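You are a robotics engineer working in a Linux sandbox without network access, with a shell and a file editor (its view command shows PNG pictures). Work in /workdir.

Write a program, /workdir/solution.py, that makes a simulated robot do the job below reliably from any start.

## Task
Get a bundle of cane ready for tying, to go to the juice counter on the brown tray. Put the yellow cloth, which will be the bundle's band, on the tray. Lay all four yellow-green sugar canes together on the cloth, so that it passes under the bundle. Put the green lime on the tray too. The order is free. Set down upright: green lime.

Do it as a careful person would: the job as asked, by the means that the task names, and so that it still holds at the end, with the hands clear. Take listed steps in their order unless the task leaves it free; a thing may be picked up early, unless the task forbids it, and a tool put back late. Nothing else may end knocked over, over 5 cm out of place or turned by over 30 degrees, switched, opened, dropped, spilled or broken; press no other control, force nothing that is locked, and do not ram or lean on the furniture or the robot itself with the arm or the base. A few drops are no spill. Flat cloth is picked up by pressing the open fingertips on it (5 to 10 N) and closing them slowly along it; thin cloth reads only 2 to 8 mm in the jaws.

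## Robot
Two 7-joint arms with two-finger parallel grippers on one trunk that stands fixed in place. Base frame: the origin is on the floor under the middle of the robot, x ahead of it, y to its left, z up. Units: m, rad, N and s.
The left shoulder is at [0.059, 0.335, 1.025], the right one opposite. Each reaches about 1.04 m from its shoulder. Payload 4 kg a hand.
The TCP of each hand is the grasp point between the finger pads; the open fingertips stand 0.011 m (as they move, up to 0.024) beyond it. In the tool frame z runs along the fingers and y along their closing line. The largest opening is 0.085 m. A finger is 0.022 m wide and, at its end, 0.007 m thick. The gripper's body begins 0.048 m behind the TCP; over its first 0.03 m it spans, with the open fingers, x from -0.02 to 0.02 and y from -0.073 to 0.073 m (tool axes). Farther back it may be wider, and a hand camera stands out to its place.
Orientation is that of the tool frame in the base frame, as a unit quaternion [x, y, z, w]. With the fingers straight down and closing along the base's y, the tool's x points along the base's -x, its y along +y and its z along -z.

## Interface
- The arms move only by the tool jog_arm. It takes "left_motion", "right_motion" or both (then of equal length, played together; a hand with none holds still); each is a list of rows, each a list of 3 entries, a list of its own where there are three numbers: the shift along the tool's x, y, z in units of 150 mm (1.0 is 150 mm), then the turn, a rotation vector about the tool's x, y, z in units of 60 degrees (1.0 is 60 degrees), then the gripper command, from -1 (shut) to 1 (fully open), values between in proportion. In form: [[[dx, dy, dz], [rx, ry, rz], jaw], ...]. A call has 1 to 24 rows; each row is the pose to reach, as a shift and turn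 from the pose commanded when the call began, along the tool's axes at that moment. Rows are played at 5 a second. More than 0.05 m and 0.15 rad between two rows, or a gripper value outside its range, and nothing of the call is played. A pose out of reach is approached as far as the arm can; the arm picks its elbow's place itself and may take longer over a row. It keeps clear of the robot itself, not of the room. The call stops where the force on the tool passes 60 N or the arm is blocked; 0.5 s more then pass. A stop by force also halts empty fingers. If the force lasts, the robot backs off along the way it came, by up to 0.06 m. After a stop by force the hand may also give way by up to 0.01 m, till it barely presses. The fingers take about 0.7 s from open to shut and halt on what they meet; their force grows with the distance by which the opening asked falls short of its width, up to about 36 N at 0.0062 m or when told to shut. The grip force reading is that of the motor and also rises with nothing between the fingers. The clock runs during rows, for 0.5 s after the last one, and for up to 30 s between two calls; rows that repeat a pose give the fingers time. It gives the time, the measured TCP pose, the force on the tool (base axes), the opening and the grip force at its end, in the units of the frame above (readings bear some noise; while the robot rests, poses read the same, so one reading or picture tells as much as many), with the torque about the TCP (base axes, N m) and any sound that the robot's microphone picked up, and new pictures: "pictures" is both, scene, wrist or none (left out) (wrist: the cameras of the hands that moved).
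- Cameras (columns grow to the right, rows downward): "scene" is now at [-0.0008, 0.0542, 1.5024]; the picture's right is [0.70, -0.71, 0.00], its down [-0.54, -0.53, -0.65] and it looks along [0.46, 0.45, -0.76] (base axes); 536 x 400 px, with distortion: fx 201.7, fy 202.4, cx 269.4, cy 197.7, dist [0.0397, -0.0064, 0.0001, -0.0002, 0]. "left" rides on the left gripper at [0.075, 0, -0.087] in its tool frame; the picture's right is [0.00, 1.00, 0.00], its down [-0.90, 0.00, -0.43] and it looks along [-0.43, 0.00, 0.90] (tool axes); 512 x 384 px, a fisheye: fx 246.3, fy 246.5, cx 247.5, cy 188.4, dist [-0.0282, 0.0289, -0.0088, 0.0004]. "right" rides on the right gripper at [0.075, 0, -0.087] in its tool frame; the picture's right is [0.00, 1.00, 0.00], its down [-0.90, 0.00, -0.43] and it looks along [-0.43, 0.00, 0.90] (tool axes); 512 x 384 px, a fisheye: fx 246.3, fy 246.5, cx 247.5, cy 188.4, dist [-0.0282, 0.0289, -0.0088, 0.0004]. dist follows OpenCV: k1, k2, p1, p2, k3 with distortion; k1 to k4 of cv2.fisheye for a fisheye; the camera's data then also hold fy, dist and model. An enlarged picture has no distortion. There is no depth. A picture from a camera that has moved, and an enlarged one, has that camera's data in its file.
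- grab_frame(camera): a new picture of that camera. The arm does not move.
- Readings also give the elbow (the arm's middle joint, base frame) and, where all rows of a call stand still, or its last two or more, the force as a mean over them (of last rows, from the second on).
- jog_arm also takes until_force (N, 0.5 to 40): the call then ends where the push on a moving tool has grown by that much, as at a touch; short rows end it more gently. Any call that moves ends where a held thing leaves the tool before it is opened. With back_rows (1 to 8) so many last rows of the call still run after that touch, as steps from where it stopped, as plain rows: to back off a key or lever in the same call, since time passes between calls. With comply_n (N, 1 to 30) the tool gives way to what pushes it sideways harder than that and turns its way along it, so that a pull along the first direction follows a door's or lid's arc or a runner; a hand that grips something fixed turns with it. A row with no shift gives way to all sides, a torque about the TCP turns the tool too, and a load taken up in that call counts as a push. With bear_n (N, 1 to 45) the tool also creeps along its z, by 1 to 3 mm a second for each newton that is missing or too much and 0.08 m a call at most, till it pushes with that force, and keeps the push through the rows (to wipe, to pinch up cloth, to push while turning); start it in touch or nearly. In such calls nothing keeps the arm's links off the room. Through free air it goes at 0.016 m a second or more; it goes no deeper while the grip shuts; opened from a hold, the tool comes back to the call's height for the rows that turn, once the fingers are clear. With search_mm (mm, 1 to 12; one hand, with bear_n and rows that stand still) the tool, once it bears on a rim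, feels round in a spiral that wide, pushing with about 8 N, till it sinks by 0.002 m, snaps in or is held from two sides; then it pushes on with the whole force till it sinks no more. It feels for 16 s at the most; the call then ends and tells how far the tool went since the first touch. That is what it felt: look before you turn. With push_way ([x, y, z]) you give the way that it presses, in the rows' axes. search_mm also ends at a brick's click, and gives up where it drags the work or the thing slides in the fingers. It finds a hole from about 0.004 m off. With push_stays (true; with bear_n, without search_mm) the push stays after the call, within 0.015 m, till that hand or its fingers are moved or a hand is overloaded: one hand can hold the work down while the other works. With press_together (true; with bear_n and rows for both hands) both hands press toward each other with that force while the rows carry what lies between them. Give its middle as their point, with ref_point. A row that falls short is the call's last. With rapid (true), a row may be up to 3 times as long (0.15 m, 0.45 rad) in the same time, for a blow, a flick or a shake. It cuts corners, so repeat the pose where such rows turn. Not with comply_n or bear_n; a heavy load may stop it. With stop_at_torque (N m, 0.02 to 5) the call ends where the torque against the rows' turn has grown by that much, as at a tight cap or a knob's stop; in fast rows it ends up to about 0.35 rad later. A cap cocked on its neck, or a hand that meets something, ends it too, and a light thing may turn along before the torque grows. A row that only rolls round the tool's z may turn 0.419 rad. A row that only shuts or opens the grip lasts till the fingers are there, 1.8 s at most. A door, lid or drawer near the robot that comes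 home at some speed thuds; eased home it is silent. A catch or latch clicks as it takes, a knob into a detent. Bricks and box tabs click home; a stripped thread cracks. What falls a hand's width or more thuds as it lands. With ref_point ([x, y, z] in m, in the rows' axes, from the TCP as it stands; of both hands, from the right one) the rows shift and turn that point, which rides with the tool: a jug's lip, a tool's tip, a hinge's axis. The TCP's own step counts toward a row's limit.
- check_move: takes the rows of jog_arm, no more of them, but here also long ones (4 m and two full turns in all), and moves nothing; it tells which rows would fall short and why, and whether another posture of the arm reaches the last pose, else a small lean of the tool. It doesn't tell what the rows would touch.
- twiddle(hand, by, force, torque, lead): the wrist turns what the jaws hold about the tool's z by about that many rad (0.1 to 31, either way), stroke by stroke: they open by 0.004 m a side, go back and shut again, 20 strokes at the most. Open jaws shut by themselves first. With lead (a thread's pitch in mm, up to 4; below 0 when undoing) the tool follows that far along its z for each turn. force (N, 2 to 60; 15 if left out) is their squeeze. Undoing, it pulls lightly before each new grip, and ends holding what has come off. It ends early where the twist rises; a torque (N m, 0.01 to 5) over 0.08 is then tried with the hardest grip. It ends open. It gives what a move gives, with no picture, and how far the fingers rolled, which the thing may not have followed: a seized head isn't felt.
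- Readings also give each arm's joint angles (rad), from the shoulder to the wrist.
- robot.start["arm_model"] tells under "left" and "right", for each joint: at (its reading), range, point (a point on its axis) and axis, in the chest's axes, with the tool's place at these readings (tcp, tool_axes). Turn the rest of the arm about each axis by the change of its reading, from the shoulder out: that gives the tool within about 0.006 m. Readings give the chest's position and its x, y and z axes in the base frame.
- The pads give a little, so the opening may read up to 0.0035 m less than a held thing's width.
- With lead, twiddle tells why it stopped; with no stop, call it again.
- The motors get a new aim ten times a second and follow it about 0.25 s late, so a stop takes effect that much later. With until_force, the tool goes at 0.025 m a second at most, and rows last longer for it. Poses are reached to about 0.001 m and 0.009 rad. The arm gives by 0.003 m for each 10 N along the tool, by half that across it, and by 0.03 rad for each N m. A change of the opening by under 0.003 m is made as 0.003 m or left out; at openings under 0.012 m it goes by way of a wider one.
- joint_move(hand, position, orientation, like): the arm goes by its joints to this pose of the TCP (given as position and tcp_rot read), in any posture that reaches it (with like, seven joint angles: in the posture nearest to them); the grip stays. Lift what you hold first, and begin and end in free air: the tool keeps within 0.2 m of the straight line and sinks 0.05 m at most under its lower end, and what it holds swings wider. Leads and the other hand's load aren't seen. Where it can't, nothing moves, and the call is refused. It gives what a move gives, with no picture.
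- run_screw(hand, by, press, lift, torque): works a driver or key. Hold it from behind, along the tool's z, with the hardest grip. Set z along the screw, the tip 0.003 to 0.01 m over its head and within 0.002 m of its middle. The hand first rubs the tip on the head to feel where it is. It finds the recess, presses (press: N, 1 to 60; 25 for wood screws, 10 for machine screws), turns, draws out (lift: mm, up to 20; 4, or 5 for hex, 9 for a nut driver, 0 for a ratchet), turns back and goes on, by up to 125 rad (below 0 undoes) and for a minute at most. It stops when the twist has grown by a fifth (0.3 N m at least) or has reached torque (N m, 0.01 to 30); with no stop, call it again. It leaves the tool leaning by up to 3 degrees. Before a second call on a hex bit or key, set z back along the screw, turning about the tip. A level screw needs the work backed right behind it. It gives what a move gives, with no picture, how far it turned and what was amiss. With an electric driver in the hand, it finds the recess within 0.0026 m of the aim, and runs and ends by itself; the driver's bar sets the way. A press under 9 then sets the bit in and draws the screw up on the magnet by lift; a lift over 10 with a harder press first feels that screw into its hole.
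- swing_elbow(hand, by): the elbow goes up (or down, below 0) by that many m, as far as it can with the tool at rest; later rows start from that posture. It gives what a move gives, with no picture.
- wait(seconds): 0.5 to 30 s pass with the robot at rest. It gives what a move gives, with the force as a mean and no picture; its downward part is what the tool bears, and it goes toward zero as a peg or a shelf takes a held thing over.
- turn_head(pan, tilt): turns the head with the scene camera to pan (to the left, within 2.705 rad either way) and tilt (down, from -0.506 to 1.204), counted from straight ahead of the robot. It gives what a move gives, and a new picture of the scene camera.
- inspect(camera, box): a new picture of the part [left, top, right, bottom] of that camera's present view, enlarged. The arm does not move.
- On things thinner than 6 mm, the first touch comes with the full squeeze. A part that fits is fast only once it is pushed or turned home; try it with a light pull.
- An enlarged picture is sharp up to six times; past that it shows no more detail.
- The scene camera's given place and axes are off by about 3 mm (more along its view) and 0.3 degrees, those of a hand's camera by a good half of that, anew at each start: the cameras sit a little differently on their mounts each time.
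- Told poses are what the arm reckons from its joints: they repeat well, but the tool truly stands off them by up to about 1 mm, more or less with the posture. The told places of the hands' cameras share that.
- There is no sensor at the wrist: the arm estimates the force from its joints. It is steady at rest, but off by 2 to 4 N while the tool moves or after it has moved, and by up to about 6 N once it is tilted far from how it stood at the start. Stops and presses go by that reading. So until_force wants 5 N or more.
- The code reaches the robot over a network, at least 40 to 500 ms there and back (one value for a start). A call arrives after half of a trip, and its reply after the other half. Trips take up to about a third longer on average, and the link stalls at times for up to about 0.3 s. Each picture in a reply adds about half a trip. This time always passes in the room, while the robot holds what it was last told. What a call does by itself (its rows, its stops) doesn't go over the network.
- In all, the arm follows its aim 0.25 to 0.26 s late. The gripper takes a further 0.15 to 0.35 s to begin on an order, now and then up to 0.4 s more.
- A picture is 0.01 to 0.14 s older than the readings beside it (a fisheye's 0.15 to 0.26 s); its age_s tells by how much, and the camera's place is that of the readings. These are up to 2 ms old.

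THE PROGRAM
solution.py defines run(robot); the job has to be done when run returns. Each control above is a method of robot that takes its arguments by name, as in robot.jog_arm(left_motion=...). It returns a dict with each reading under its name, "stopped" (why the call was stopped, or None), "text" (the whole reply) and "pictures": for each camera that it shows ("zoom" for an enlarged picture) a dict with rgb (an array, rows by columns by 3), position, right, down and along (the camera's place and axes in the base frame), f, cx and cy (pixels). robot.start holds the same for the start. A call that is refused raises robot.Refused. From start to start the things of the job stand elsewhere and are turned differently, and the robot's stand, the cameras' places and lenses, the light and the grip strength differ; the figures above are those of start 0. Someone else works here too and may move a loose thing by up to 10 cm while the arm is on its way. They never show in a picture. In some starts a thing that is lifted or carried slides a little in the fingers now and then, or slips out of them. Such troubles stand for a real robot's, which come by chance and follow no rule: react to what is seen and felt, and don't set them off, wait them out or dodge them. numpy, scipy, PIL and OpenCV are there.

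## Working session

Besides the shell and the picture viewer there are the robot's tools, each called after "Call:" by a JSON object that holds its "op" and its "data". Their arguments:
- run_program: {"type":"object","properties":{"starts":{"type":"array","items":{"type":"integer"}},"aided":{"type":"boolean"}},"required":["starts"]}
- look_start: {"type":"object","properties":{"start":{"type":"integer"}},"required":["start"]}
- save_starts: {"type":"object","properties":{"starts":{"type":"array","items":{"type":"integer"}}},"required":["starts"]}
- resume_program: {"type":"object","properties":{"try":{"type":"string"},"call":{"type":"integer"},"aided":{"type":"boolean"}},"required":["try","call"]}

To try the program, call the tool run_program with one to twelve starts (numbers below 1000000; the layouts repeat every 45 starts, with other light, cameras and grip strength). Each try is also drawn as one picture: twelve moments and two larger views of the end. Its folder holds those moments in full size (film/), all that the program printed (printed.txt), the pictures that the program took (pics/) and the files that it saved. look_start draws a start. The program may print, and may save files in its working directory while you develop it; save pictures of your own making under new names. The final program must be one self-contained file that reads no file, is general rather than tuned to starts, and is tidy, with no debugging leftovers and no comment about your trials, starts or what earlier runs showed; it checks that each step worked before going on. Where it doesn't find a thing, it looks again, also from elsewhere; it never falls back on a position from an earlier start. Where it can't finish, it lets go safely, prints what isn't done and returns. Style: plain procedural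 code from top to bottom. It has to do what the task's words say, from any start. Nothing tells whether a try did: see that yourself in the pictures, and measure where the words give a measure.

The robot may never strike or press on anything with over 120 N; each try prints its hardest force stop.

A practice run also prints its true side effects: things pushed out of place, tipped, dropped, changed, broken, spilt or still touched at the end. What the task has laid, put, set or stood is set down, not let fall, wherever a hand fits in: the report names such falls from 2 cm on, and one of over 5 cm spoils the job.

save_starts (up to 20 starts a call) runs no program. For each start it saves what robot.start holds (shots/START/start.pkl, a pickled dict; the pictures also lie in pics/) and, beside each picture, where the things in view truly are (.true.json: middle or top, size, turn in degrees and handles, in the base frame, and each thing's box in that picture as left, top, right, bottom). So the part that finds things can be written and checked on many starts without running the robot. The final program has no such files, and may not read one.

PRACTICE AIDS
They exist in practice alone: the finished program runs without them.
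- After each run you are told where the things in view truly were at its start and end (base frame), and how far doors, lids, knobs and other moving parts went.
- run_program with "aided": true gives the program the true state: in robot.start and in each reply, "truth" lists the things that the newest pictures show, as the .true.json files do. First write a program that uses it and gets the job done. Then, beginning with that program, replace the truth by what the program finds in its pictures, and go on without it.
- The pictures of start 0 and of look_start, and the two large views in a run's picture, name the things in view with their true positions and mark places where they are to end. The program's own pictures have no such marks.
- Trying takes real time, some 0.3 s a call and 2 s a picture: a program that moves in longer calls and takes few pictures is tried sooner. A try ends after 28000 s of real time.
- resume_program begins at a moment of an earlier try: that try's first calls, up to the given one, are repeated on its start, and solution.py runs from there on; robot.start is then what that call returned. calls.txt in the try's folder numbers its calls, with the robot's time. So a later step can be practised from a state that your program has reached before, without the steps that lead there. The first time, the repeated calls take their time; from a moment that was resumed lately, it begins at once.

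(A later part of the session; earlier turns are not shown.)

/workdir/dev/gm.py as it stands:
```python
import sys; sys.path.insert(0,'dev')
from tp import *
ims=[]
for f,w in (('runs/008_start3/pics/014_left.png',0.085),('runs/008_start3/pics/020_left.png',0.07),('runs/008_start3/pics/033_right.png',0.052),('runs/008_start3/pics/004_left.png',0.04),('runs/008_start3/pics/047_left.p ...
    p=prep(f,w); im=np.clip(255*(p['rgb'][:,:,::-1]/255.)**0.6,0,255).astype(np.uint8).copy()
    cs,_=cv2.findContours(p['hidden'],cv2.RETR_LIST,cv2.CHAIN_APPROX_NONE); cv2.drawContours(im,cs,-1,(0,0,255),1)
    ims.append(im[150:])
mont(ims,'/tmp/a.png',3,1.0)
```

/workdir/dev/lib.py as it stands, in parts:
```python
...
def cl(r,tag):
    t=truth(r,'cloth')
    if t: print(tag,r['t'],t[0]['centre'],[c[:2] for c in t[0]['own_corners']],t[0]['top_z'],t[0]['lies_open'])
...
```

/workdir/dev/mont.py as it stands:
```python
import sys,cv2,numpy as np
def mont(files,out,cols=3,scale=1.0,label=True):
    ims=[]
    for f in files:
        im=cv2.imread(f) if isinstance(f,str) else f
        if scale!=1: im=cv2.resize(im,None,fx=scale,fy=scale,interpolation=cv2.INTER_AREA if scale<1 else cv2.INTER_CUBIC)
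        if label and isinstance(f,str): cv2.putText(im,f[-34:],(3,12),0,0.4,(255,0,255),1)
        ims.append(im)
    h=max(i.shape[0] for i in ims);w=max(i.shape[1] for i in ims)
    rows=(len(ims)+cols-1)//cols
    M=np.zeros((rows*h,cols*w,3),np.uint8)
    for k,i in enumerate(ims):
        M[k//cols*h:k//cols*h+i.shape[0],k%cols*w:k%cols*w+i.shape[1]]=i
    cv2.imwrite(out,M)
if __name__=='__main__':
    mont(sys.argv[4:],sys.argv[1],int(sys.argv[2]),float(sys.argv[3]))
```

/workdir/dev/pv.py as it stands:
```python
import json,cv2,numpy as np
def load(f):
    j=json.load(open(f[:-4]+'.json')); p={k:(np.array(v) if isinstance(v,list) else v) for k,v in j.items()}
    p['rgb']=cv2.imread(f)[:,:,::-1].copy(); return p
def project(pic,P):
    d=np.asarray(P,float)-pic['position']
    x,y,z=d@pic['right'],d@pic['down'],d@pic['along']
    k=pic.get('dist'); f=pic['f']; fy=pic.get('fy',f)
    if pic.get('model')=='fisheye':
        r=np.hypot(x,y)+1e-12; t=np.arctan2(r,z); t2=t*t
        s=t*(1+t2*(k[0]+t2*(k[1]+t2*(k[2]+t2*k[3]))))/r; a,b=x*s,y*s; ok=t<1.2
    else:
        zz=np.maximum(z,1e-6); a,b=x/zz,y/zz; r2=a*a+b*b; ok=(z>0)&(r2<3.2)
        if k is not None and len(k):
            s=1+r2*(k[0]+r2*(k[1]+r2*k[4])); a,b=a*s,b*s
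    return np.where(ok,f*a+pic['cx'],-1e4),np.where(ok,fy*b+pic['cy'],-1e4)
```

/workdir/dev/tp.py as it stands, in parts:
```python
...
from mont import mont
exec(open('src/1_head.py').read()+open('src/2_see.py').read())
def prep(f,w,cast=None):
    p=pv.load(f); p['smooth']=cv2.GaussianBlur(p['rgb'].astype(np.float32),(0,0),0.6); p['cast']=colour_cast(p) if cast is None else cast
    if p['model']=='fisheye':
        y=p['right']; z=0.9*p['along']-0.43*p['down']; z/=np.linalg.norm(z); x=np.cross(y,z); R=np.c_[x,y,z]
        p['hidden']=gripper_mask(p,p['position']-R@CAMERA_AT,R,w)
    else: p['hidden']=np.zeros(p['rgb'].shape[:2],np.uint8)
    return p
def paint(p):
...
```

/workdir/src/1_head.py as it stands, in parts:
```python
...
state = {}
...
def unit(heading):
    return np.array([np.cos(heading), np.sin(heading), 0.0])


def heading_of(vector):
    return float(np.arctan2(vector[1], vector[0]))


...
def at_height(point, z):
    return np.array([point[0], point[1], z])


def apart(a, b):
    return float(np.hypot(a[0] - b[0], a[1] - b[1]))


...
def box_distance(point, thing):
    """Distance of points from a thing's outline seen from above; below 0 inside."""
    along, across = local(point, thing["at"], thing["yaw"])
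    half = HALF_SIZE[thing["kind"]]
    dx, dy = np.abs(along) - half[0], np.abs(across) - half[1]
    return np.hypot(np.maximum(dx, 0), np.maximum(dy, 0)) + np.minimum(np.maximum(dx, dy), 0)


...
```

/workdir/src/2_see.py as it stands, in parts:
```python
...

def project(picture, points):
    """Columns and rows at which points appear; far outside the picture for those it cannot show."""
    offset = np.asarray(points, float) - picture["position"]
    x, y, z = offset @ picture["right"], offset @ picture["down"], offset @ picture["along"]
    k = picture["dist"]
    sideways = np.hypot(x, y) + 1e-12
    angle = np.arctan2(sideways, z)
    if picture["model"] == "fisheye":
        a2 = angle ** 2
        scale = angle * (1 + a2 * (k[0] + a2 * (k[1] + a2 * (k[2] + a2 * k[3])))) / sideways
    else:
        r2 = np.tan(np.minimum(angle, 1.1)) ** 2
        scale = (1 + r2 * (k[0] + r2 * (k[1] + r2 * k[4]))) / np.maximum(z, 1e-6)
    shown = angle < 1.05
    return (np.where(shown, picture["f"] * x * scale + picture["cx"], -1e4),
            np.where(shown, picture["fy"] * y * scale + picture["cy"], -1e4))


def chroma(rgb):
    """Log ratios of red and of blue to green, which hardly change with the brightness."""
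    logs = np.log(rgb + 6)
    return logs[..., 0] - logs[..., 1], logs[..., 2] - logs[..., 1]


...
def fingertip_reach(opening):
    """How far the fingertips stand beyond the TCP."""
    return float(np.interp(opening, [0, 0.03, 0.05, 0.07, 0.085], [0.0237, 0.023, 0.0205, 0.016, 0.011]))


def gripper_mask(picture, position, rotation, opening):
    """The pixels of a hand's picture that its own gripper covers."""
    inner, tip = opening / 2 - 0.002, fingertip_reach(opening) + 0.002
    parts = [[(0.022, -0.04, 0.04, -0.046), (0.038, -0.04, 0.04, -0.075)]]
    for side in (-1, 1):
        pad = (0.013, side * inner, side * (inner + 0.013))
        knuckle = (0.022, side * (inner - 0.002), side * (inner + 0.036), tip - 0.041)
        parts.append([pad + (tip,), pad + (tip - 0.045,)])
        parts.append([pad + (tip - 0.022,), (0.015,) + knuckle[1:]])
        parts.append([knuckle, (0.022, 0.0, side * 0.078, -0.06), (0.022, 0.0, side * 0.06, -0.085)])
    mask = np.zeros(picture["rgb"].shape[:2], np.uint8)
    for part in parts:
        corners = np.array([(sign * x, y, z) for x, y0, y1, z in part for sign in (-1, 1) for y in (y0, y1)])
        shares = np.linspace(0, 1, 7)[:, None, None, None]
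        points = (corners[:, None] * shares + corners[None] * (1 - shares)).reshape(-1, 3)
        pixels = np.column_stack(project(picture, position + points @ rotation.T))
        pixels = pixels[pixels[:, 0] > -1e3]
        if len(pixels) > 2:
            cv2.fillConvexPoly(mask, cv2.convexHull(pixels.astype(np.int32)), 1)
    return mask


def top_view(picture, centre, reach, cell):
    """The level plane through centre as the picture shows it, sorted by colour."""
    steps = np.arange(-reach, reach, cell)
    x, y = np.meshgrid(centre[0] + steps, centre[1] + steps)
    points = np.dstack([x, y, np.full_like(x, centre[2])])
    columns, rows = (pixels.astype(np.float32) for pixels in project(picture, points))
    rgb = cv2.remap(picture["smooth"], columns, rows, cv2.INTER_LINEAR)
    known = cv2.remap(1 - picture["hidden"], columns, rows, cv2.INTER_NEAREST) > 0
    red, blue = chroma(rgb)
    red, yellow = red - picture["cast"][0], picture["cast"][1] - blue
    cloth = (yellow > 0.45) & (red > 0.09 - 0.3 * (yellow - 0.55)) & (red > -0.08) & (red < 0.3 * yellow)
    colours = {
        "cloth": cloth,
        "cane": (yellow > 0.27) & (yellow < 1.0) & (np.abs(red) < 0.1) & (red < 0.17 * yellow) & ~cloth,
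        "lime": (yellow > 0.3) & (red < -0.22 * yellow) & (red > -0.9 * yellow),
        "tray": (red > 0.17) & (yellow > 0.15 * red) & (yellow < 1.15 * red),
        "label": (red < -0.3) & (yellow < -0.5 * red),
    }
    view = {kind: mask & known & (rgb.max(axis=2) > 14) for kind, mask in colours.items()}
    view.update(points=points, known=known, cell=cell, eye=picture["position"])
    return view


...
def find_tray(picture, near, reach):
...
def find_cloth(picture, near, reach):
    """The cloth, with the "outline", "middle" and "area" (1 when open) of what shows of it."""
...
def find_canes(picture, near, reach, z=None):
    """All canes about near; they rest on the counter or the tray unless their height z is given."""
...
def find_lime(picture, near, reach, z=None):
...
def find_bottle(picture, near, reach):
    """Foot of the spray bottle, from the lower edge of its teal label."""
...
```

```bash
cd /workdir; python3 - <<'EOF'
s=open('src/2_see.py').read()
a=s.index('def project'); b=s.index('def chroma')
s=s[:a]+'''def project(picture, points):
    """Columns and rows at which points appear in a picture."""
    offset = np.asarray(points, float) - picture["position"]
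    x, y, z = offset @ picture["right"], offset @ picture["down"], offset @ picture["along"]
    k, sideways = picture["dist"], np.hypot(x, y) + 1e-12
    if picture["model"] == "fisheye":
        r = np.minimum(np.arctan2(sideways, z), 1.5)
        r = r * np.polyval([k[3], k[2], k[1], k[0], 1], r ** 2)
    else:
        r = np.tan(np.minimum(np.arctan2(sideways, z), 1.1))
        r = np.where(r < 1.9, r * np.polyval([k[4], k[1], k[0], 1], r ** 2), 9)
    return picture["f"] * r * x / sideways + picture["cx"], picture["fy"] * r * y / sideways + picture["cy"]


'''+s[b:]
a=s.index('def gripper_mask'); b=s.index('def top_view')
s=s[:a]+'''def gripper_mask(picture, position, rotation, opening):
    """The pixels of a hand's picture that its gripper covers or that lie outside the lens's circle."""
    inner, tip = opening / 2, fingertip_reach(opening)
    half = np.array([(0.035, 0, -0.061), (0.035, min(0.01, 0.4 * inner), -0.061),
                     (-0.011, inner - 0.003, tip - 0.045), (-0.011, inner, tip), (0.009, inner, tip - 0.002),
                     (0.009, inner + 0.008, tip - 0.002), (0.011, inner + 0.011, tip - 0.018),
                     (0.013, inner + 0.012, tip - 0.039), (0.013, inner + 0.03, tip - 0.044),
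                     (0.013, 0.06 + 0.4 * inner, -0.066), (0.013, 0.08, -0.1), (0.04, 0, -0.11)])
    outline = np.vstack([np.linspace(a, b, 6) for a, b in zip(half, half[1:])])
    outline = np.vstack([outline, outline[::-1] * [1, -1, 1]])
    mask = np.ones(picture["rgb"].shape[:2], np.uint8)
    cv2.circle(mask, (int(picture["cx"]), int(picture["cy"])), int(1.05 * picture["f"]), 0, -1)
    pixels = np.column_stack(project(picture, position + outline @ rotation.T))
    cv2.fillPoly(mask, [np.round(pixels).astype(np.int32)], 1)
    return cv2.dilate(mask, np.ones((7, 7), np.uint8))


'''+s[b:]
open('src/2_see.py','w').write(s)
EOF
python3 dev/gm.py
```

```text
(no output)
```

View /tmp/a.png

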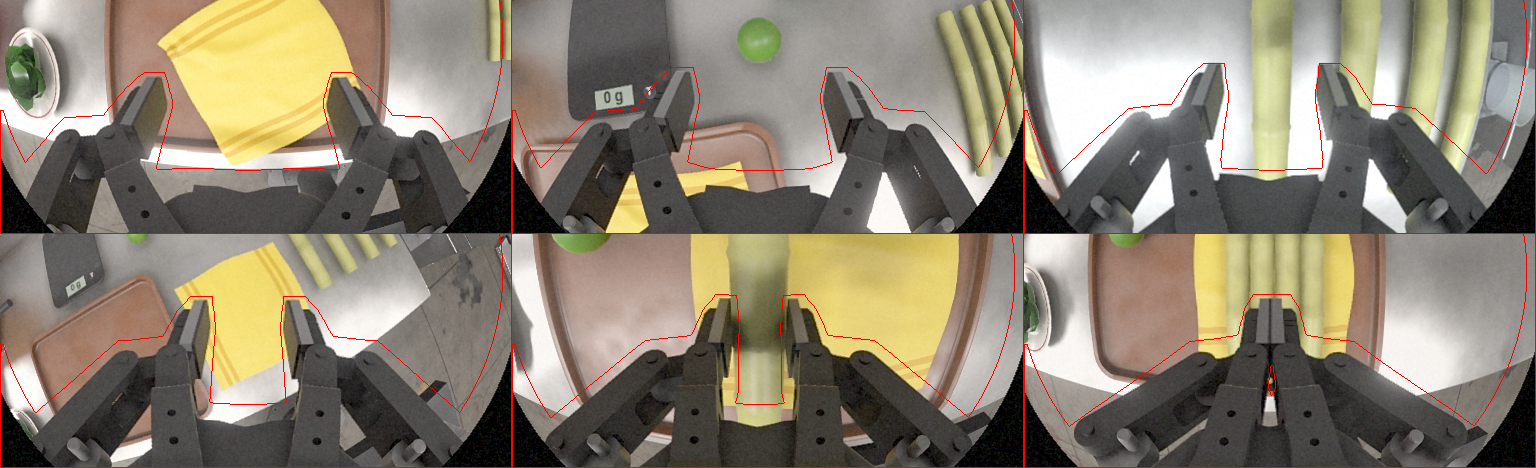

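```bash
cd /workdir; cat > dev/tab2.py <<'EOF'
import json,glob,pickle,numpy as np
np.set_printoptions(precision=2,suppress=True,linewidth=220)
def things(n):
    out={}
    for cam in ('scene','left','right'):
        for t in json.load(open(f'shots/{n}/pics/000_{cam}.true.json'))['things']:
            c=t.get('centre',t.get('top'))
            if c is None: continue
            k=(t['name'],tuple(np.round(c,2))); out[k]=t
    return list(out.values())
if __name__=='__main__':
  for n in range(30):
    T=things(n); s=pickle.load(open(f'shots/{n}/start.pkl','rb'))
    def g(k): return [t for t in T if k in t['name']]
    def c(t): return np.array(t.get('centre',t.get('top')))[:2]
    tr=g('tray'); cl=g('cloth'); cs=g('cane'); li=g('lime'); b=g('spray')
    print(n,'T',c(tr[0]) if tr else None,tr[0].get('yaw') if tr else '','C',c(cl[0]) if cl else None,'K',[ (tuple(c(x).round(2).tolist())) for x in cs][::3],cs[0]['yaw'] if cs else '',len(cs),'L',c(li[0]) if li else None,'B',c(b[0]) if b else None,'h',np.array(s['left_position']),np.array(s['right_position']))
  print(sorted({t['name'] for n in range(30) for t in things(n)}))
EOF
python3 dev/tab2.py
```

```text
0 T [0.23 0.71] -135.0 C [0.46 0.46] K [(0.64, 0.42), (0.78, 0.28)] -45.0 4 L [0.82 0.57] B [0.67 0.74] h [0.36 0.51 1.17] [0.37 0.05 1.11]
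1 T [0.66 0.39] 180.0 C [0.65 0.05] K [(0.75, -0.11), (0.75, -0.3)] -90.0 4 L [ 0.95 -0.12] B None h [0.34 0.16 1.21] [ 0.4  -0.22  1.11]
2 T [0.87 0.13] 47.0 C [ 0.6  -0.18] K [(0.56, -0.36), (0.42, -0.5)] -135.0 4 L [ 0.81 -0.54] B None h [ 0.37 -0.04  1.11] [ 0.34 -0.42  1.21]
3 T [0.71 0.34] 180.0 C [ 0.7 -0. ] K [(0.8, -0.16), (0.8, -0.35)] -90.0 4 L [0.95 0.13] B None h [0.43 0.16 1.14] [ 0.34 -0.17  1.21]
4 T [0.62 0.35] -90.0 C [ 0.65 -0.  ] K [(0.75, -0.16), (0.75, -0.35)] -90.0 4 L [0.9  0.09] B None h [0.36 0.1  1.18] [ 0.33 -0.19  1.19]
5 T [0.67 0.33] 0.0 C [ 0.7  -0.05] K [(0.8, -0.21), (0.8, -0.4)] -90.0 4 L [ 0.95 -0.08] B None h [0.45 0.09 1.11] [ 0.4  -0.23  1.11]
6 T [0.65 0.36] -173.0 C [ 0.65 -0.  ] K [(0.75, -0.16), (0.75, -0.35)] -90.0 4 L [ 0.87 -0.07] B None h [0.36 0.12 1.15] [ 0.34 -0.16  1.18]
7 T [0.66 0.34] -178.0 C [ 0.65 -0.05] K [(0.75, -0.21), (0.75, -0.4)] -90.0 4 L [0.88 0.11] B None h [0.44 0.13 1.11] [ 0.34 -0.15  1.17]
8 T [0.87 0.07] 136.0 C [ 0.67 -0.18] K [(0.63, -0.36), (0.5, -0.5)] -135.0 4 L [ 0.85 -0.54] B None h [0.46 0.02 1.15] [ 0.4  -0.37  1.17]
9 T [0.66 0.34] 180.0 C [ 0.65 -0.  ] K [(0.75, -0.16), (0.75, -0.35)] -90.0 4 L [0.82 0.05] B None h [0.34 0.15 1.2 ] [ 0.33 -0.19  1.2 ]
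10 T [0.61 0.35] -2.0 C [ 0.65 -0.  ] K [(0.75, -0.16), (0.75, -0.35)] -90.0 4 L [ 0.98 -0.17] B None h [0.36 0.12 1.17] [ 0.41 -0.2   1.14]
11 T [0.71 0.39] 180.0 C [0.7  0.05] K [(0.8, -0.11), (0.8, -0.3)] -90.0 4 L [ 0.94 -0.03] B None h [0.36 0.1  1.16] [ 0.34 -0.16  1.21]
12 T [0.66 0.39] 180.0 C [0.65 0.05] K [(0.75, -0.11), (0.75, -0.3)] -90.0 4 L [0.87 0.2 ] B None h [0.41 0.2  1.11] [ 0.41 -0.21  1.16]
13 T [0.65 0.39] 1.0 C [0.65 0.05] K [(0.75, -0.11), (0.75, -0.3)] -90.0 4 L [0.88 0.16] B None h [0.43 0.17 1.11] [ 0.36 -0.12  1.17]
14 T None  C [ 0.6  -0.18] K [(0.56, -0.36), (0.42, -0.5)] -135.0 4 L [ 0.83 -0.53] B None h [ 0.37 -0.03  1.13] [ 0.32 -0.33  1.22]
15 T [0.66 0.34] 180.0 C [ 0.65 -0.  ] K [(0.75, -0.16), (0.75, -0.35)] -90.0 4 L [0.99 0.16] B None h [0.36 0.12 1.15] [ 0.4  -0.22  1.14]
16 T [0.65 0.35] 0.0 C [ 0.65 -0.  ] K [(0.75, -0.16), (0.75, -0.35)] -90.0 4 L [ 0.94 -0.09] B None h [0.44 0.14 1.13] [ 0.41 -0.2   1.14]
17 T [0.66 0.29] 180.0 C [ 0.65 -0.05] K [(0.75, -0.21), (0.75, -0.4)] -90.0 4 L [0.87 0.03] B None h [0.37 0.09 1.16] [ 0.33 -0.17  1.2 ]
18 T [0.66 0.39] 180.0 C [0.65 0.05] K [(0.75, -0.11), (0.75, -0.3)] -90.0 4 L [0.84 0.13] B None h [0.42 0.2  1.13] [ 0.35 -0.15  1.17]
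19 T [0.71 0.39] 180.0 C [0.7  0.05] K [(0.8, -0.11), (0.8, -0.3)] -90.0 4 L [0.93 0.08] B None h [0.43 0.16 1.11] [ 0.34 -0.16  1.19]
20 T [0.63 0.41] -4.0 C [0.65 0.05] K [(0.75, -0.11), (0.75, -0.3)] -90.0 4 L [ 0.97 -0.03] B None h [0.41 0.2  1.16] [ 0.42 -0.19  1.15]
21 T [0.66 0.34] 180.0 C [ 0.65 -0.  ] K [(0.75, -0.16), (0.75, -0.35)] -90.0 4 L [ 0.85 -0.06] B None h [0.45 0.1  1.11] [ 0.32 -0.2   1.2 ]
22 T [0.64 0.36] 3.0 C [ 0.65 -0.  ] K [(0.75, -0.16), (0.75, -0.35)] -90.0 4 L [ 0.99 -0.17] B None h [0.43 0.16 1.11] [ 0.38 -0.26  1.17]
23 T [0.66 0.34] 180.0 C [ 0.65 -0.  ] K [(0.75, -0.16), (0.75, -0.35)] -90.0 4 L [ 0.83 -0.04] B None h [0.36 0.11 1.18] [ 0.34 -0.15  1.16]
24 T [0.66 0.39] 180.0 C [0.65 0.05] K [(0.75, -0.11), (0.75, -0.3)] -90.0 4 L [0.85 0.07] B None h [0.43 0.17 1.11] [ 0.34 -0.17  1.19]
25 T [0.71 0.39] 180.0 C [0.7  0.05] K [(0.8, -0.11), (0.8, -0.3)] -90.0 4 L [0.96 0.17] B None h [0.36 0.12 1.16] [ 0.42 -0.19  1.13]
26 T [0.66 0.34] 180.0 C [ 0.65 -0.  ] K [(0.75, -0.16), (0.75, -0.35)] -90.0 4 L [ 0.95 -0.06] B None h [0.35 0.13 1.18] [ 0.34 -0.16  1.18]
27 T [0.67 0.33] -177.0 C [ 0.65 -0.  ] K [(0.75, -0.16), (0.75, -0.35)] -90.0 4 L [ 0.86 -0.04] B None h [0.36 0.09 1.15] [ 0.33 -0.18  1.22]
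28 T [0.66 0.29] -180.0 C [ 0.65 -0.05] K [(0.75, -0.21), (0.75, -0.4)] -90.0 4 L [ 0.81 -0.14] B None h [0.45 0.08 1.11] [ 0.39 -0.24  1.15]
29 T [0.64 0.41] 171.0 C [0.65 0.05] K [(0.75, -0.11), (0.75, -0.3)] -90.0 4 L [ 0.93 -0.04] B None h [0.43 0.17 1.11] [ 0.34 -0.17  1.17]
['green lime', 'kitchen scale tare button', 'sanitiser dispenser button', 'serving tray', 'spray bottle', 'sugar cane', 'tray1', 'yellow wiping cloth']
```

```bash
cd /workdir; ls runs/*/pics/*zoom* 2>/dev/null; python3 - <<'EOF'
import sys; sys.path.insert(0,'dev')
from tp import *
import glob
ims=[]
for s in (3,15,28,0):
    for f in sorted(glob.glob(f'runs/008_start{s}/pics/*t.png'))[8:18]:
        p=pv.load(f); r,b=chroma(cv2.GaussianBlur(p['rgb'].astype(np.float32),(0,0),1)); m=((-b>0.4)&(r<0.22*b)&(r>0.9*b)).astype(np.uint8)
        n,l,st,c=cv2.connectedComponentsWithStats(m)
        if n>1:
            k=1+st[1:,4].argmax()
            if st[k,4]>2500:
                x,y=map(int,c[k]); ims.append(cv2.resize(cv2.getRectSubPix(cv2.imread(f),(140,140),(x,y)),None,fx=2,fy=2,interpolation=cv2.INTER_CUBIC)); print(f,st[k,4])
mont(ims[:10],'/tmp/a.png',5)
EOF
```

```text
runs/004_start3/pics/006_zoom.json
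runs/004_start3/pics/006_zoom.png
runs/004_start3/pics/008_zoom.json
runs/004_start3/pics/008_zoom.png
runs/004_start3/pics/009_zoom.json
runs/004_start3/pics/009_zoom.png
runs/004_start3/pics/011_zoom.json
runs/004_start3/pics/011_zoom.png
runs/004_start3/pics/013_zoom.json
runs/004_start3/pics/013_zoom.png
runs/008_start3/pics/022_left.png 4234
runs/008_start3/pics/026_left.png 7764
runs/008_start3/pics/030_left.png 3903
runs/008_start15/pics/021_left.png 3988
runs/008_start15/pics/025_left.png 6744
runs/008_start15/pics/029_left.png 2648
runs/008_start28/pics/022_left.png 4311
runs/008_start28/pics/026_left.png 8380
runs/008_start28/pics/030_left.png 4418
```

View /tmp/a.png

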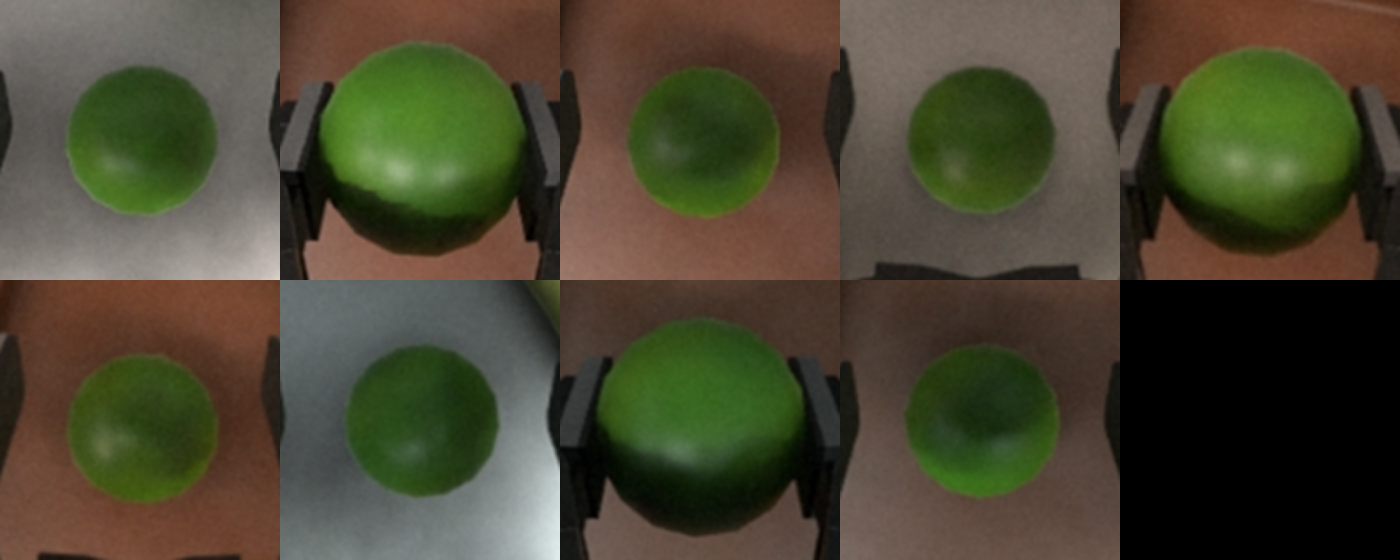

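```bash
cd /workdir; cat > dev/tf.py <<'EOF'
import sys; sys.path.insert(0,'dev')
from tp import *
import tp
from tab2 import things
np.set_printoptions(precision=0,suppress=True,linewidth=200)
def c(t): return np.array(t.get('centre',t.get('top')))[:2]
for n in range(30):
    T=things(n); g=lambda k:[t for t in T if k in t['name']]
    p=prep(f'shots/{n}/pics/000_scene.png',0); near=0.75*unit(heading_of(p['along'])); t0=time.time(); state.clear()
    tr=find_tray(p,near,0.5); state['tray']=tr; cl=find_cloth(p,near,0.5); cs=find_canes(p,near,0.55); li=find_lime(p,near,0.55); b=find_bottle(p,near,0.6)
    def e(x,k):
        if x is None: return 'None'
        if not g(k): return '?'
        return '%d'%(1000*min(apart(x['at'],c(t)) for t in g(k)))+('(%.2f %.2f %.2f)'%(x['shown'],x['missing'],x['spill']) if k!='cane' else '')
    print(n,'tray',e(tr,'tray'),'cloth',e(cl,'cloth'),'lime',e(li,'lime'),'canes',[e(x,'cane') for x in cs],'b',None if b is None else (1000*b[:2]),'%.1fs'%(time.time()-t0))
EOF
python3 dev/tf.py
```

```text
0 tray 253(0.36 0.27 0.12) cloth 2(0.98 0.02 0.00) lime 7(0.99 0.01 0.00) canes ['6', '4', '4', '5'] b [687. 744.] 1.4s
1 tray None cloth 8(0.97 0.03 0.00) lime 8(1.00 0.00 0.00) canes ['6', '2', '8'] b [998.  86.] 1.3s
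2 tray 11(0.85 0.15 0.27) cloth 3(0.76 0.24 0.00) lime 5(0.90 0.10 0.00) canes ['4', '4', '5', '4'] b [ 143. -547.] 1.3s
3 tray 233(0.77 0.17 0.22) cloth 7(0.99 0.01 0.00) lime 10(1.00 0.00 0.00) canes ['8', '9'] b [1060.   52.] 1.1s
4 tray None cloth 12(0.89 0.11 0.02) lime 16(0.98 0.02 0.00) canes ['15', '14'] b [1023.   36.] 1.3s
5 tray None cloth 7(0.96 0.04 0.00) lime 12(1.00 0.00 0.00) canes ['9', '27', '12'] b [1067.   -6.] 1.3s
6 tray None cloth 8(0.95 0.05 0.01) lime 8(0.94 0.06 0.00) canes ['8'] b [1017.   37.] 0.8s
7 tray None cloth 9(0.99 0.01 0.00) lime 11(1.00 0.00 0.00) canes [] b [1010.   -8.] 0.7s
8 tray 252(0.31 0.22 0.11) cloth 7(0.99 0.01 0.00) lime 8(0.99 0.01 0.00) canes ['6', '7', '6', '54'] b [ 964. -391.] 1.3s
9 tray None cloth 4(0.99 0.01 0.01) lime 4(0.97 0.03 0.00) canes ['5', '5'] b [1009.   44.] 1.1s
10 tray 13(0.79 0.21 0.28) cloth 6(0.97 0.03 0.00) lime 8(1.00 0.00 0.00) canes ['6', '8'] b [998.  44.] 1.1s
11 tray None cloth 3(0.69 0.31 0.01) lime 3(0.99 0.01 0.00) canes ['3', '3'] b [1058.   84.] 1.1s
12 tray 223(0.72 0.22 0.22) cloth 4(0.97 0.03 0.00) lime 2(1.00 0.00 0.00) canes ['7', '8', '6'] b [1003.   93.] 1.4s
13 tray None cloth 3(0.97 0.03 0.00) lime 2(1.00 0.00 0.00) canes ['4'] b [1003.   86.] 0.9s
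14 tray None cloth 6(0.86 0.14 0.01) lime 9(0.98 0.02 0.00) canes ['8', '8', '7', '8'] b [ 894. -395.] 1.3s
15 tray 225(0.77 0.19 0.25) cloth 1(0.94 0.06 0.00) lime 4(0.99 0.01 0.00) canes ['2', '2'] b [1013.   33.] 1.3s
16 tray None cloth 1(0.98 0.02 0.00) lime 2(1.00 0.00 0.00) canes ['1', '2'] b [1010.   35.] 1.2s
17 tray None cloth 4(0.94 0.06 0.01) lime 12(0.99 0.01 0.00) canes ['8'] b [1012.   -5.] 0.9s
18 tray None cloth 7(0.99 0.01 0.00) lime 10(1.00 0.00 0.00) canes ['8'] b [1016.   98.] 1.1s
19 tray 220(0.80 0.17 0.27) cloth 1(0.98 0.02 0.01) lime 2(1.00 0.00 0.00) canes ['2', '1'] b [1057.   90.] 1.4s
20 tray None cloth 2(0.98 0.02 0.00) lime 4(1.00 0.00 0.00) canes ['3', '3', '3'] b [1009.   87.] 1.3s
21 tray None cloth 8(0.94 0.06 0.01) lime 11(1.00 0.00 0.00) canes ['9', '9', '11'] b [1016.   45.] 1.4s
22 tray None cloth 5(0.98 0.02 0.00) lime 10(1.00 0.00 0.00) canes ['7', '6', '5', '5'] b [1014.   40.] 1.4s
23 tray None cloth 4(0.92 0.08 0.00) lime 7(1.00 0.00 0.00) canes ['8'] b [1005.   48.] 0.9s
24 tray None cloth 4(0.98 0.02 0.01) lime 4(1.00 0.00 0.00) canes ['5', '5'] b [1005.   91.] 1.3s
25 tray None cloth 5(0.79 0.21 0.00) lime 6(0.95 0.05 0.00) canes ['5', '7'] b [1065.   92.] 1.3s
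26 tray 228(0.71 0.25 0.20) cloth 5(0.98 0.02 0.00) lime 8(1.00 0.00 0.00) canes ['7'] b [1011.   38.] 0.8s
27 tray None cloth 5(0.85 0.15 0.00) lime 4(1.00 0.00 0.00) canes ['6', '6'] b [1003.   43.] 1.0s
28 tray None cloth 2(0.94 0.05 0.00) lime 2(1.00 0.00 0.00) canes ['1', '2'] b [1009.  -15.] 1.1s
29 tray None cloth 12(0.99 0.01 0.02) lime 15(0.97 0.03 0.00) canes ['11', '13'] b [1027.   98.] 1.2s
```

```bash
cd /workdir; python3 - <<'EOF'
import sys; sys.path.insert(0,'dev')
from tp import *
ims=[]
for f in ('shots/3/pics/000_scene.png','shots/12/pics/000_scene.png','shots/2/pics/000_scene.png','runs/008_start3/pics/003_scene.png','runs/008_start15/pics/003_scene.png','shots/8/pics/000_scene.png'):
    ims.append(paint(prep(f,0)))
mont(ims,'/tmp/a.png',3,0.9)
EOF
```

```text
(no output)
```

View /tmp/a.png

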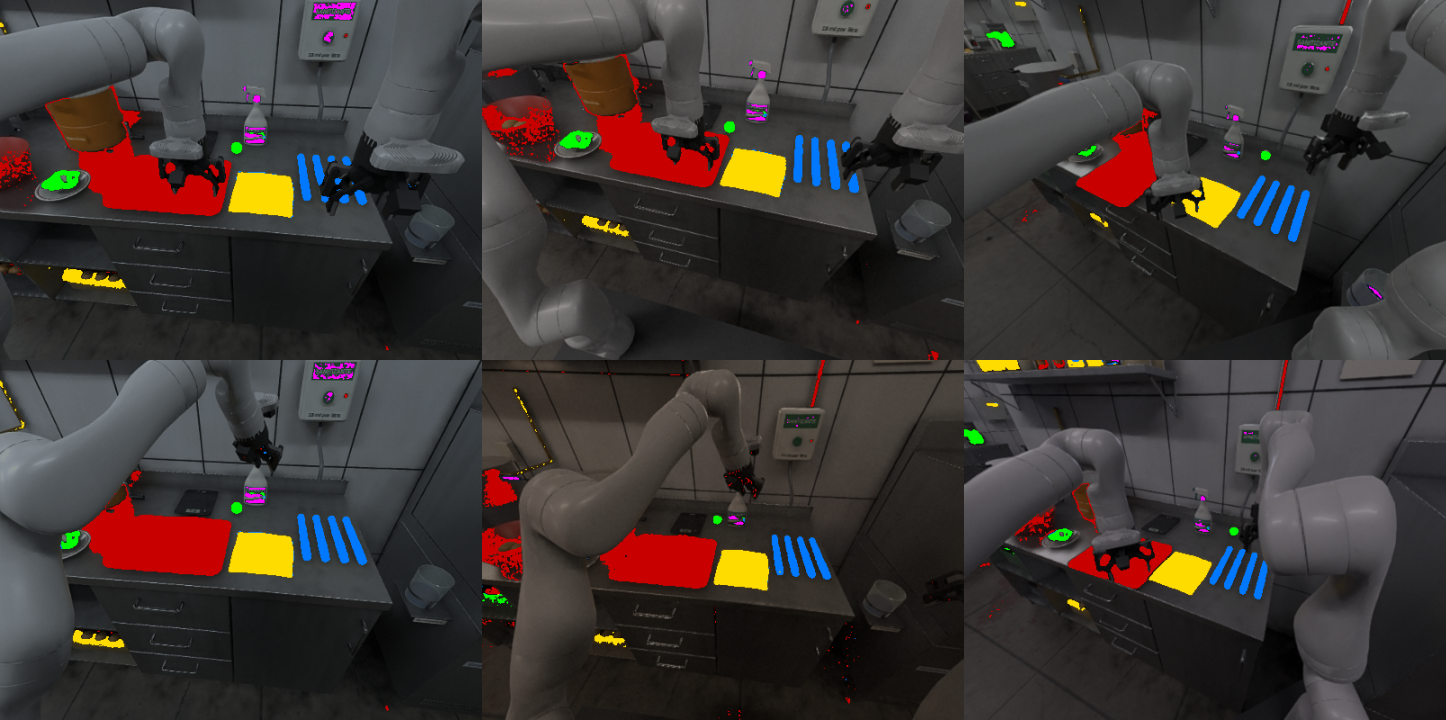

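```bash
cd /workdir; cat > dev/tc.py <<'EOF'
import sys; sys.path.insert(0,'dev')
from tp import *
from tab2 import things
np.set_printoptions(precision=2,suppress=True,linewidth=200)
def c(t): return np.array(t.get('centre',t.get('top')))
def one(n,f,w=0):
    T=things(n); g=lambda k:[t for t in T if k in t['name']]
    if not g('tray'): return
    t=g('tray')[0]; tr={'kind':'tray','at':c(t),'yaw':np.radians(t['yaw'])+np.pi/2}
    p=prep(f,w); v=top_view(p,at_height(tr['at'],0.91),0.4,0.004)
    col,row=(x.astype(np.float32) for x in project(p,v['points'])); rgb=cv2.remap(p['smooth'],col,row,1); r,b=chroma(rgb); r=r-p['cast'][0]; y=p['cast'][1]-b
    d=box_distance(v['points'],tr); m=v['known']&(r>0.15)&(y<1.3*r)
    I=m&(d<-0.005); O=m&(d>0.02)&(d<0.12)
    if I.sum()<100: return
    print(n,f[-9:-4],'tray r',np.percentile(r[I],[3,50,97]),'y/r',np.percentile((y/r)[I],[3,50,97]),'| out',O.sum(),*(('r',np.percentile(r[O],[3,50,97]),'y/r',np.percentile((y/r)[O],[3,50,97])) if O.sum()>20 else ()))
for n in range(0,30,2): one(n,f'shots/{n}/pics/000_scene.png')
for n in (0,3,15,28):
    l=sorted(glob.glob(f'runs/008_start{n}/pics/*left.png'))
    for i in (1,5,9): one(n,l[i],0.085)
EOF
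python3 dev/tc.py
```

```text
0 scene tray r [0.27 0.4  0.45] y/r [0.54 0.68 0.78] | out 1279 r [0.16 0.31 0.35] y/r [0.53 0.89 1.04]
2 scene tray r [0.29 0.39 0.45] y/r [0.54 0.65 0.73] | out 1333 r [0.16 0.26 0.31] y/r [0.6  0.74 0.81]
4 scene tray r [0.3  0.41 0.46] y/r [0.56 0.68 0.8 ] | out 1796 r [0.16 0.26 0.32] y/r [0.52 0.79 0.92]
6 scene tray r [0.24 0.41 0.45] y/r [0.44 0.6  0.68] | out 1826 r [0.16 0.3  0.35] y/r [0.51 0.82 0.93]
8 scene tray r [0.18 0.36 0.43] y/r [0.27 0.59 0.73] | out 55 r [0.15 0.17 0.25] y/r [0.4  0.73 0.79]
10 scene tray r [0.26 0.4  0.44] y/r [0.57 0.68 0.76] | out 1594 r [0.16 0.28 0.31] y/r [0.63 0.83 0.92]
12 scene tray r [0.2  0.4  0.45] y/r [0.45 0.65 0.75] | out 1794 r [0.16 0.27 0.31] y/r [0.59 0.79 0.9 ]
16 scene tray r [0.26 0.41 0.46] y/r [0.49 0.66 0.8 ] | out 1797 r [0.16 0.28 0.33] y/r [0.46 0.8  0.97]
18 scene tray r [0.22 0.4  0.44] y/r [0.54 0.66 0.76] | out 1915 r [0.17 0.28 0.34] y/r [0.6  0.81 0.96]
20 scene tray r [0.29 0.41 0.46] y/r [0.54 0.67 0.81] | out 1750 r [0.16 0.26 0.32] y/r [0.51 0.79 0.91]
22 scene tray r [0.22 0.41 0.45] y/r [0.54 0.69 0.78] | out 1779 r [0.17 0.29 0.34] y/r [0.57 0.87 0.99]
24 scene tray r [0.23 0.4  0.45] y/r [0.46 0.67 0.81] | out 1805 r [0.17 0.29 0.34] y/r [0.53 0.81 0.96]
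26 scene tray r [0.19 0.38 0.43] y/r [0.41 0.64 0.74] | out 1834 r [0.16 0.28 0.33] y/r [0.61 0.81 0.96]
28 scene tray r [0.28 0.4  0.45] y/r [0.49 0.63 0.8 ] | out 1830 r [0.16 0.3  0.35] y/r [0.56 0.82 1.04]
0 _left tray r [0.29 0.37 0.44] y/r [0.5  0.6  0.69] | out 1267 r [0.16 0.29 0.33] y/r [0.56 0.78 0.9 ]
0 _left tray r [0.26 0.37 0.44] y/r [0.45 0.59 0.74] | out 886 r [0.16 0.27 0.32] y/r [0.56 0.77 0.89]
0 _left tray r [0.18 0.29 0.38] y/r [0.35 0.51 0.71] | out 514 r [0.16 0.26 0.31] y/r [0.59 0.79 0.92]
3 _left tray r [0.27 0.37 0.45] y/r [0.45 0.58 0.7 ] | out 1050 r [0.16 0.28 0.34] y/r [0.51 0.75 0.91]
3 _left tray r [0.25 0.38 0.45] y/r [0.42 0.59 0.75] | out 725 r [0.16 0.25 0.3 ] y/r [0.5  0.69 0.84]
3 _left tray r [0.21 0.38 0.49] y/r [0.42 0.63 0.84] | out 595 r [0.16 0.25 0.3 ] y/r [0.55 0.72 0.87]
15 _left tray r [0.28 0.37 0.44] y/r [0.47 0.6  0.73] | out 1216 r [0.16 0.28 0.34] y/r [0.51 0.78 0.99]
15 _left tray r [0.25 0.37 0.43] y/r [0.43 0.6  0.78] | out 799 r [0.16 0.26 0.31] y/r [0.53 0.76 0.96]
15 _left tray r [0.22 0.38 0.43] y/r [0.45 0.65 0.82] | out 704 r [0.16 0.26 0.31] y/r [0.59 0.79 0.99]
28 _left tray r [0.28 0.37 0.44] y/r [0.46 0.59 0.7 ] | out 1152 r [0.16 0.29 0.35] y/r [0.55 0.8  0.96]
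28 _left tray r [0.25 0.36 0.42] y/r [0.41 0.56 0.75] | out 806 r [0.16 0.27 0.32] y/r [0.54 0.75 0.92]
28 _left tray r [0.24 0.36 0.43] y/r [0.41 0.59 0.8 ] | out 640 r [0.16 0.27 0.33] y/r [0.53 0.78 0.94]/workdir/dev/tc.py:15: RuntimeWarning: divide by zero encountered in divide
  print(n,f[-9:-4],'tray r',np.percentile(r[I],[3,50,97]),'y/r',np.percentile((y/r)[I],[3,50,97]),'| out',O.sum(),*(('r',np.percentile(r[O],[3,50,97]),'y/r',np.percentile((y/r)[O],[3,50,97])) if O.sum()>20 else ()))
```

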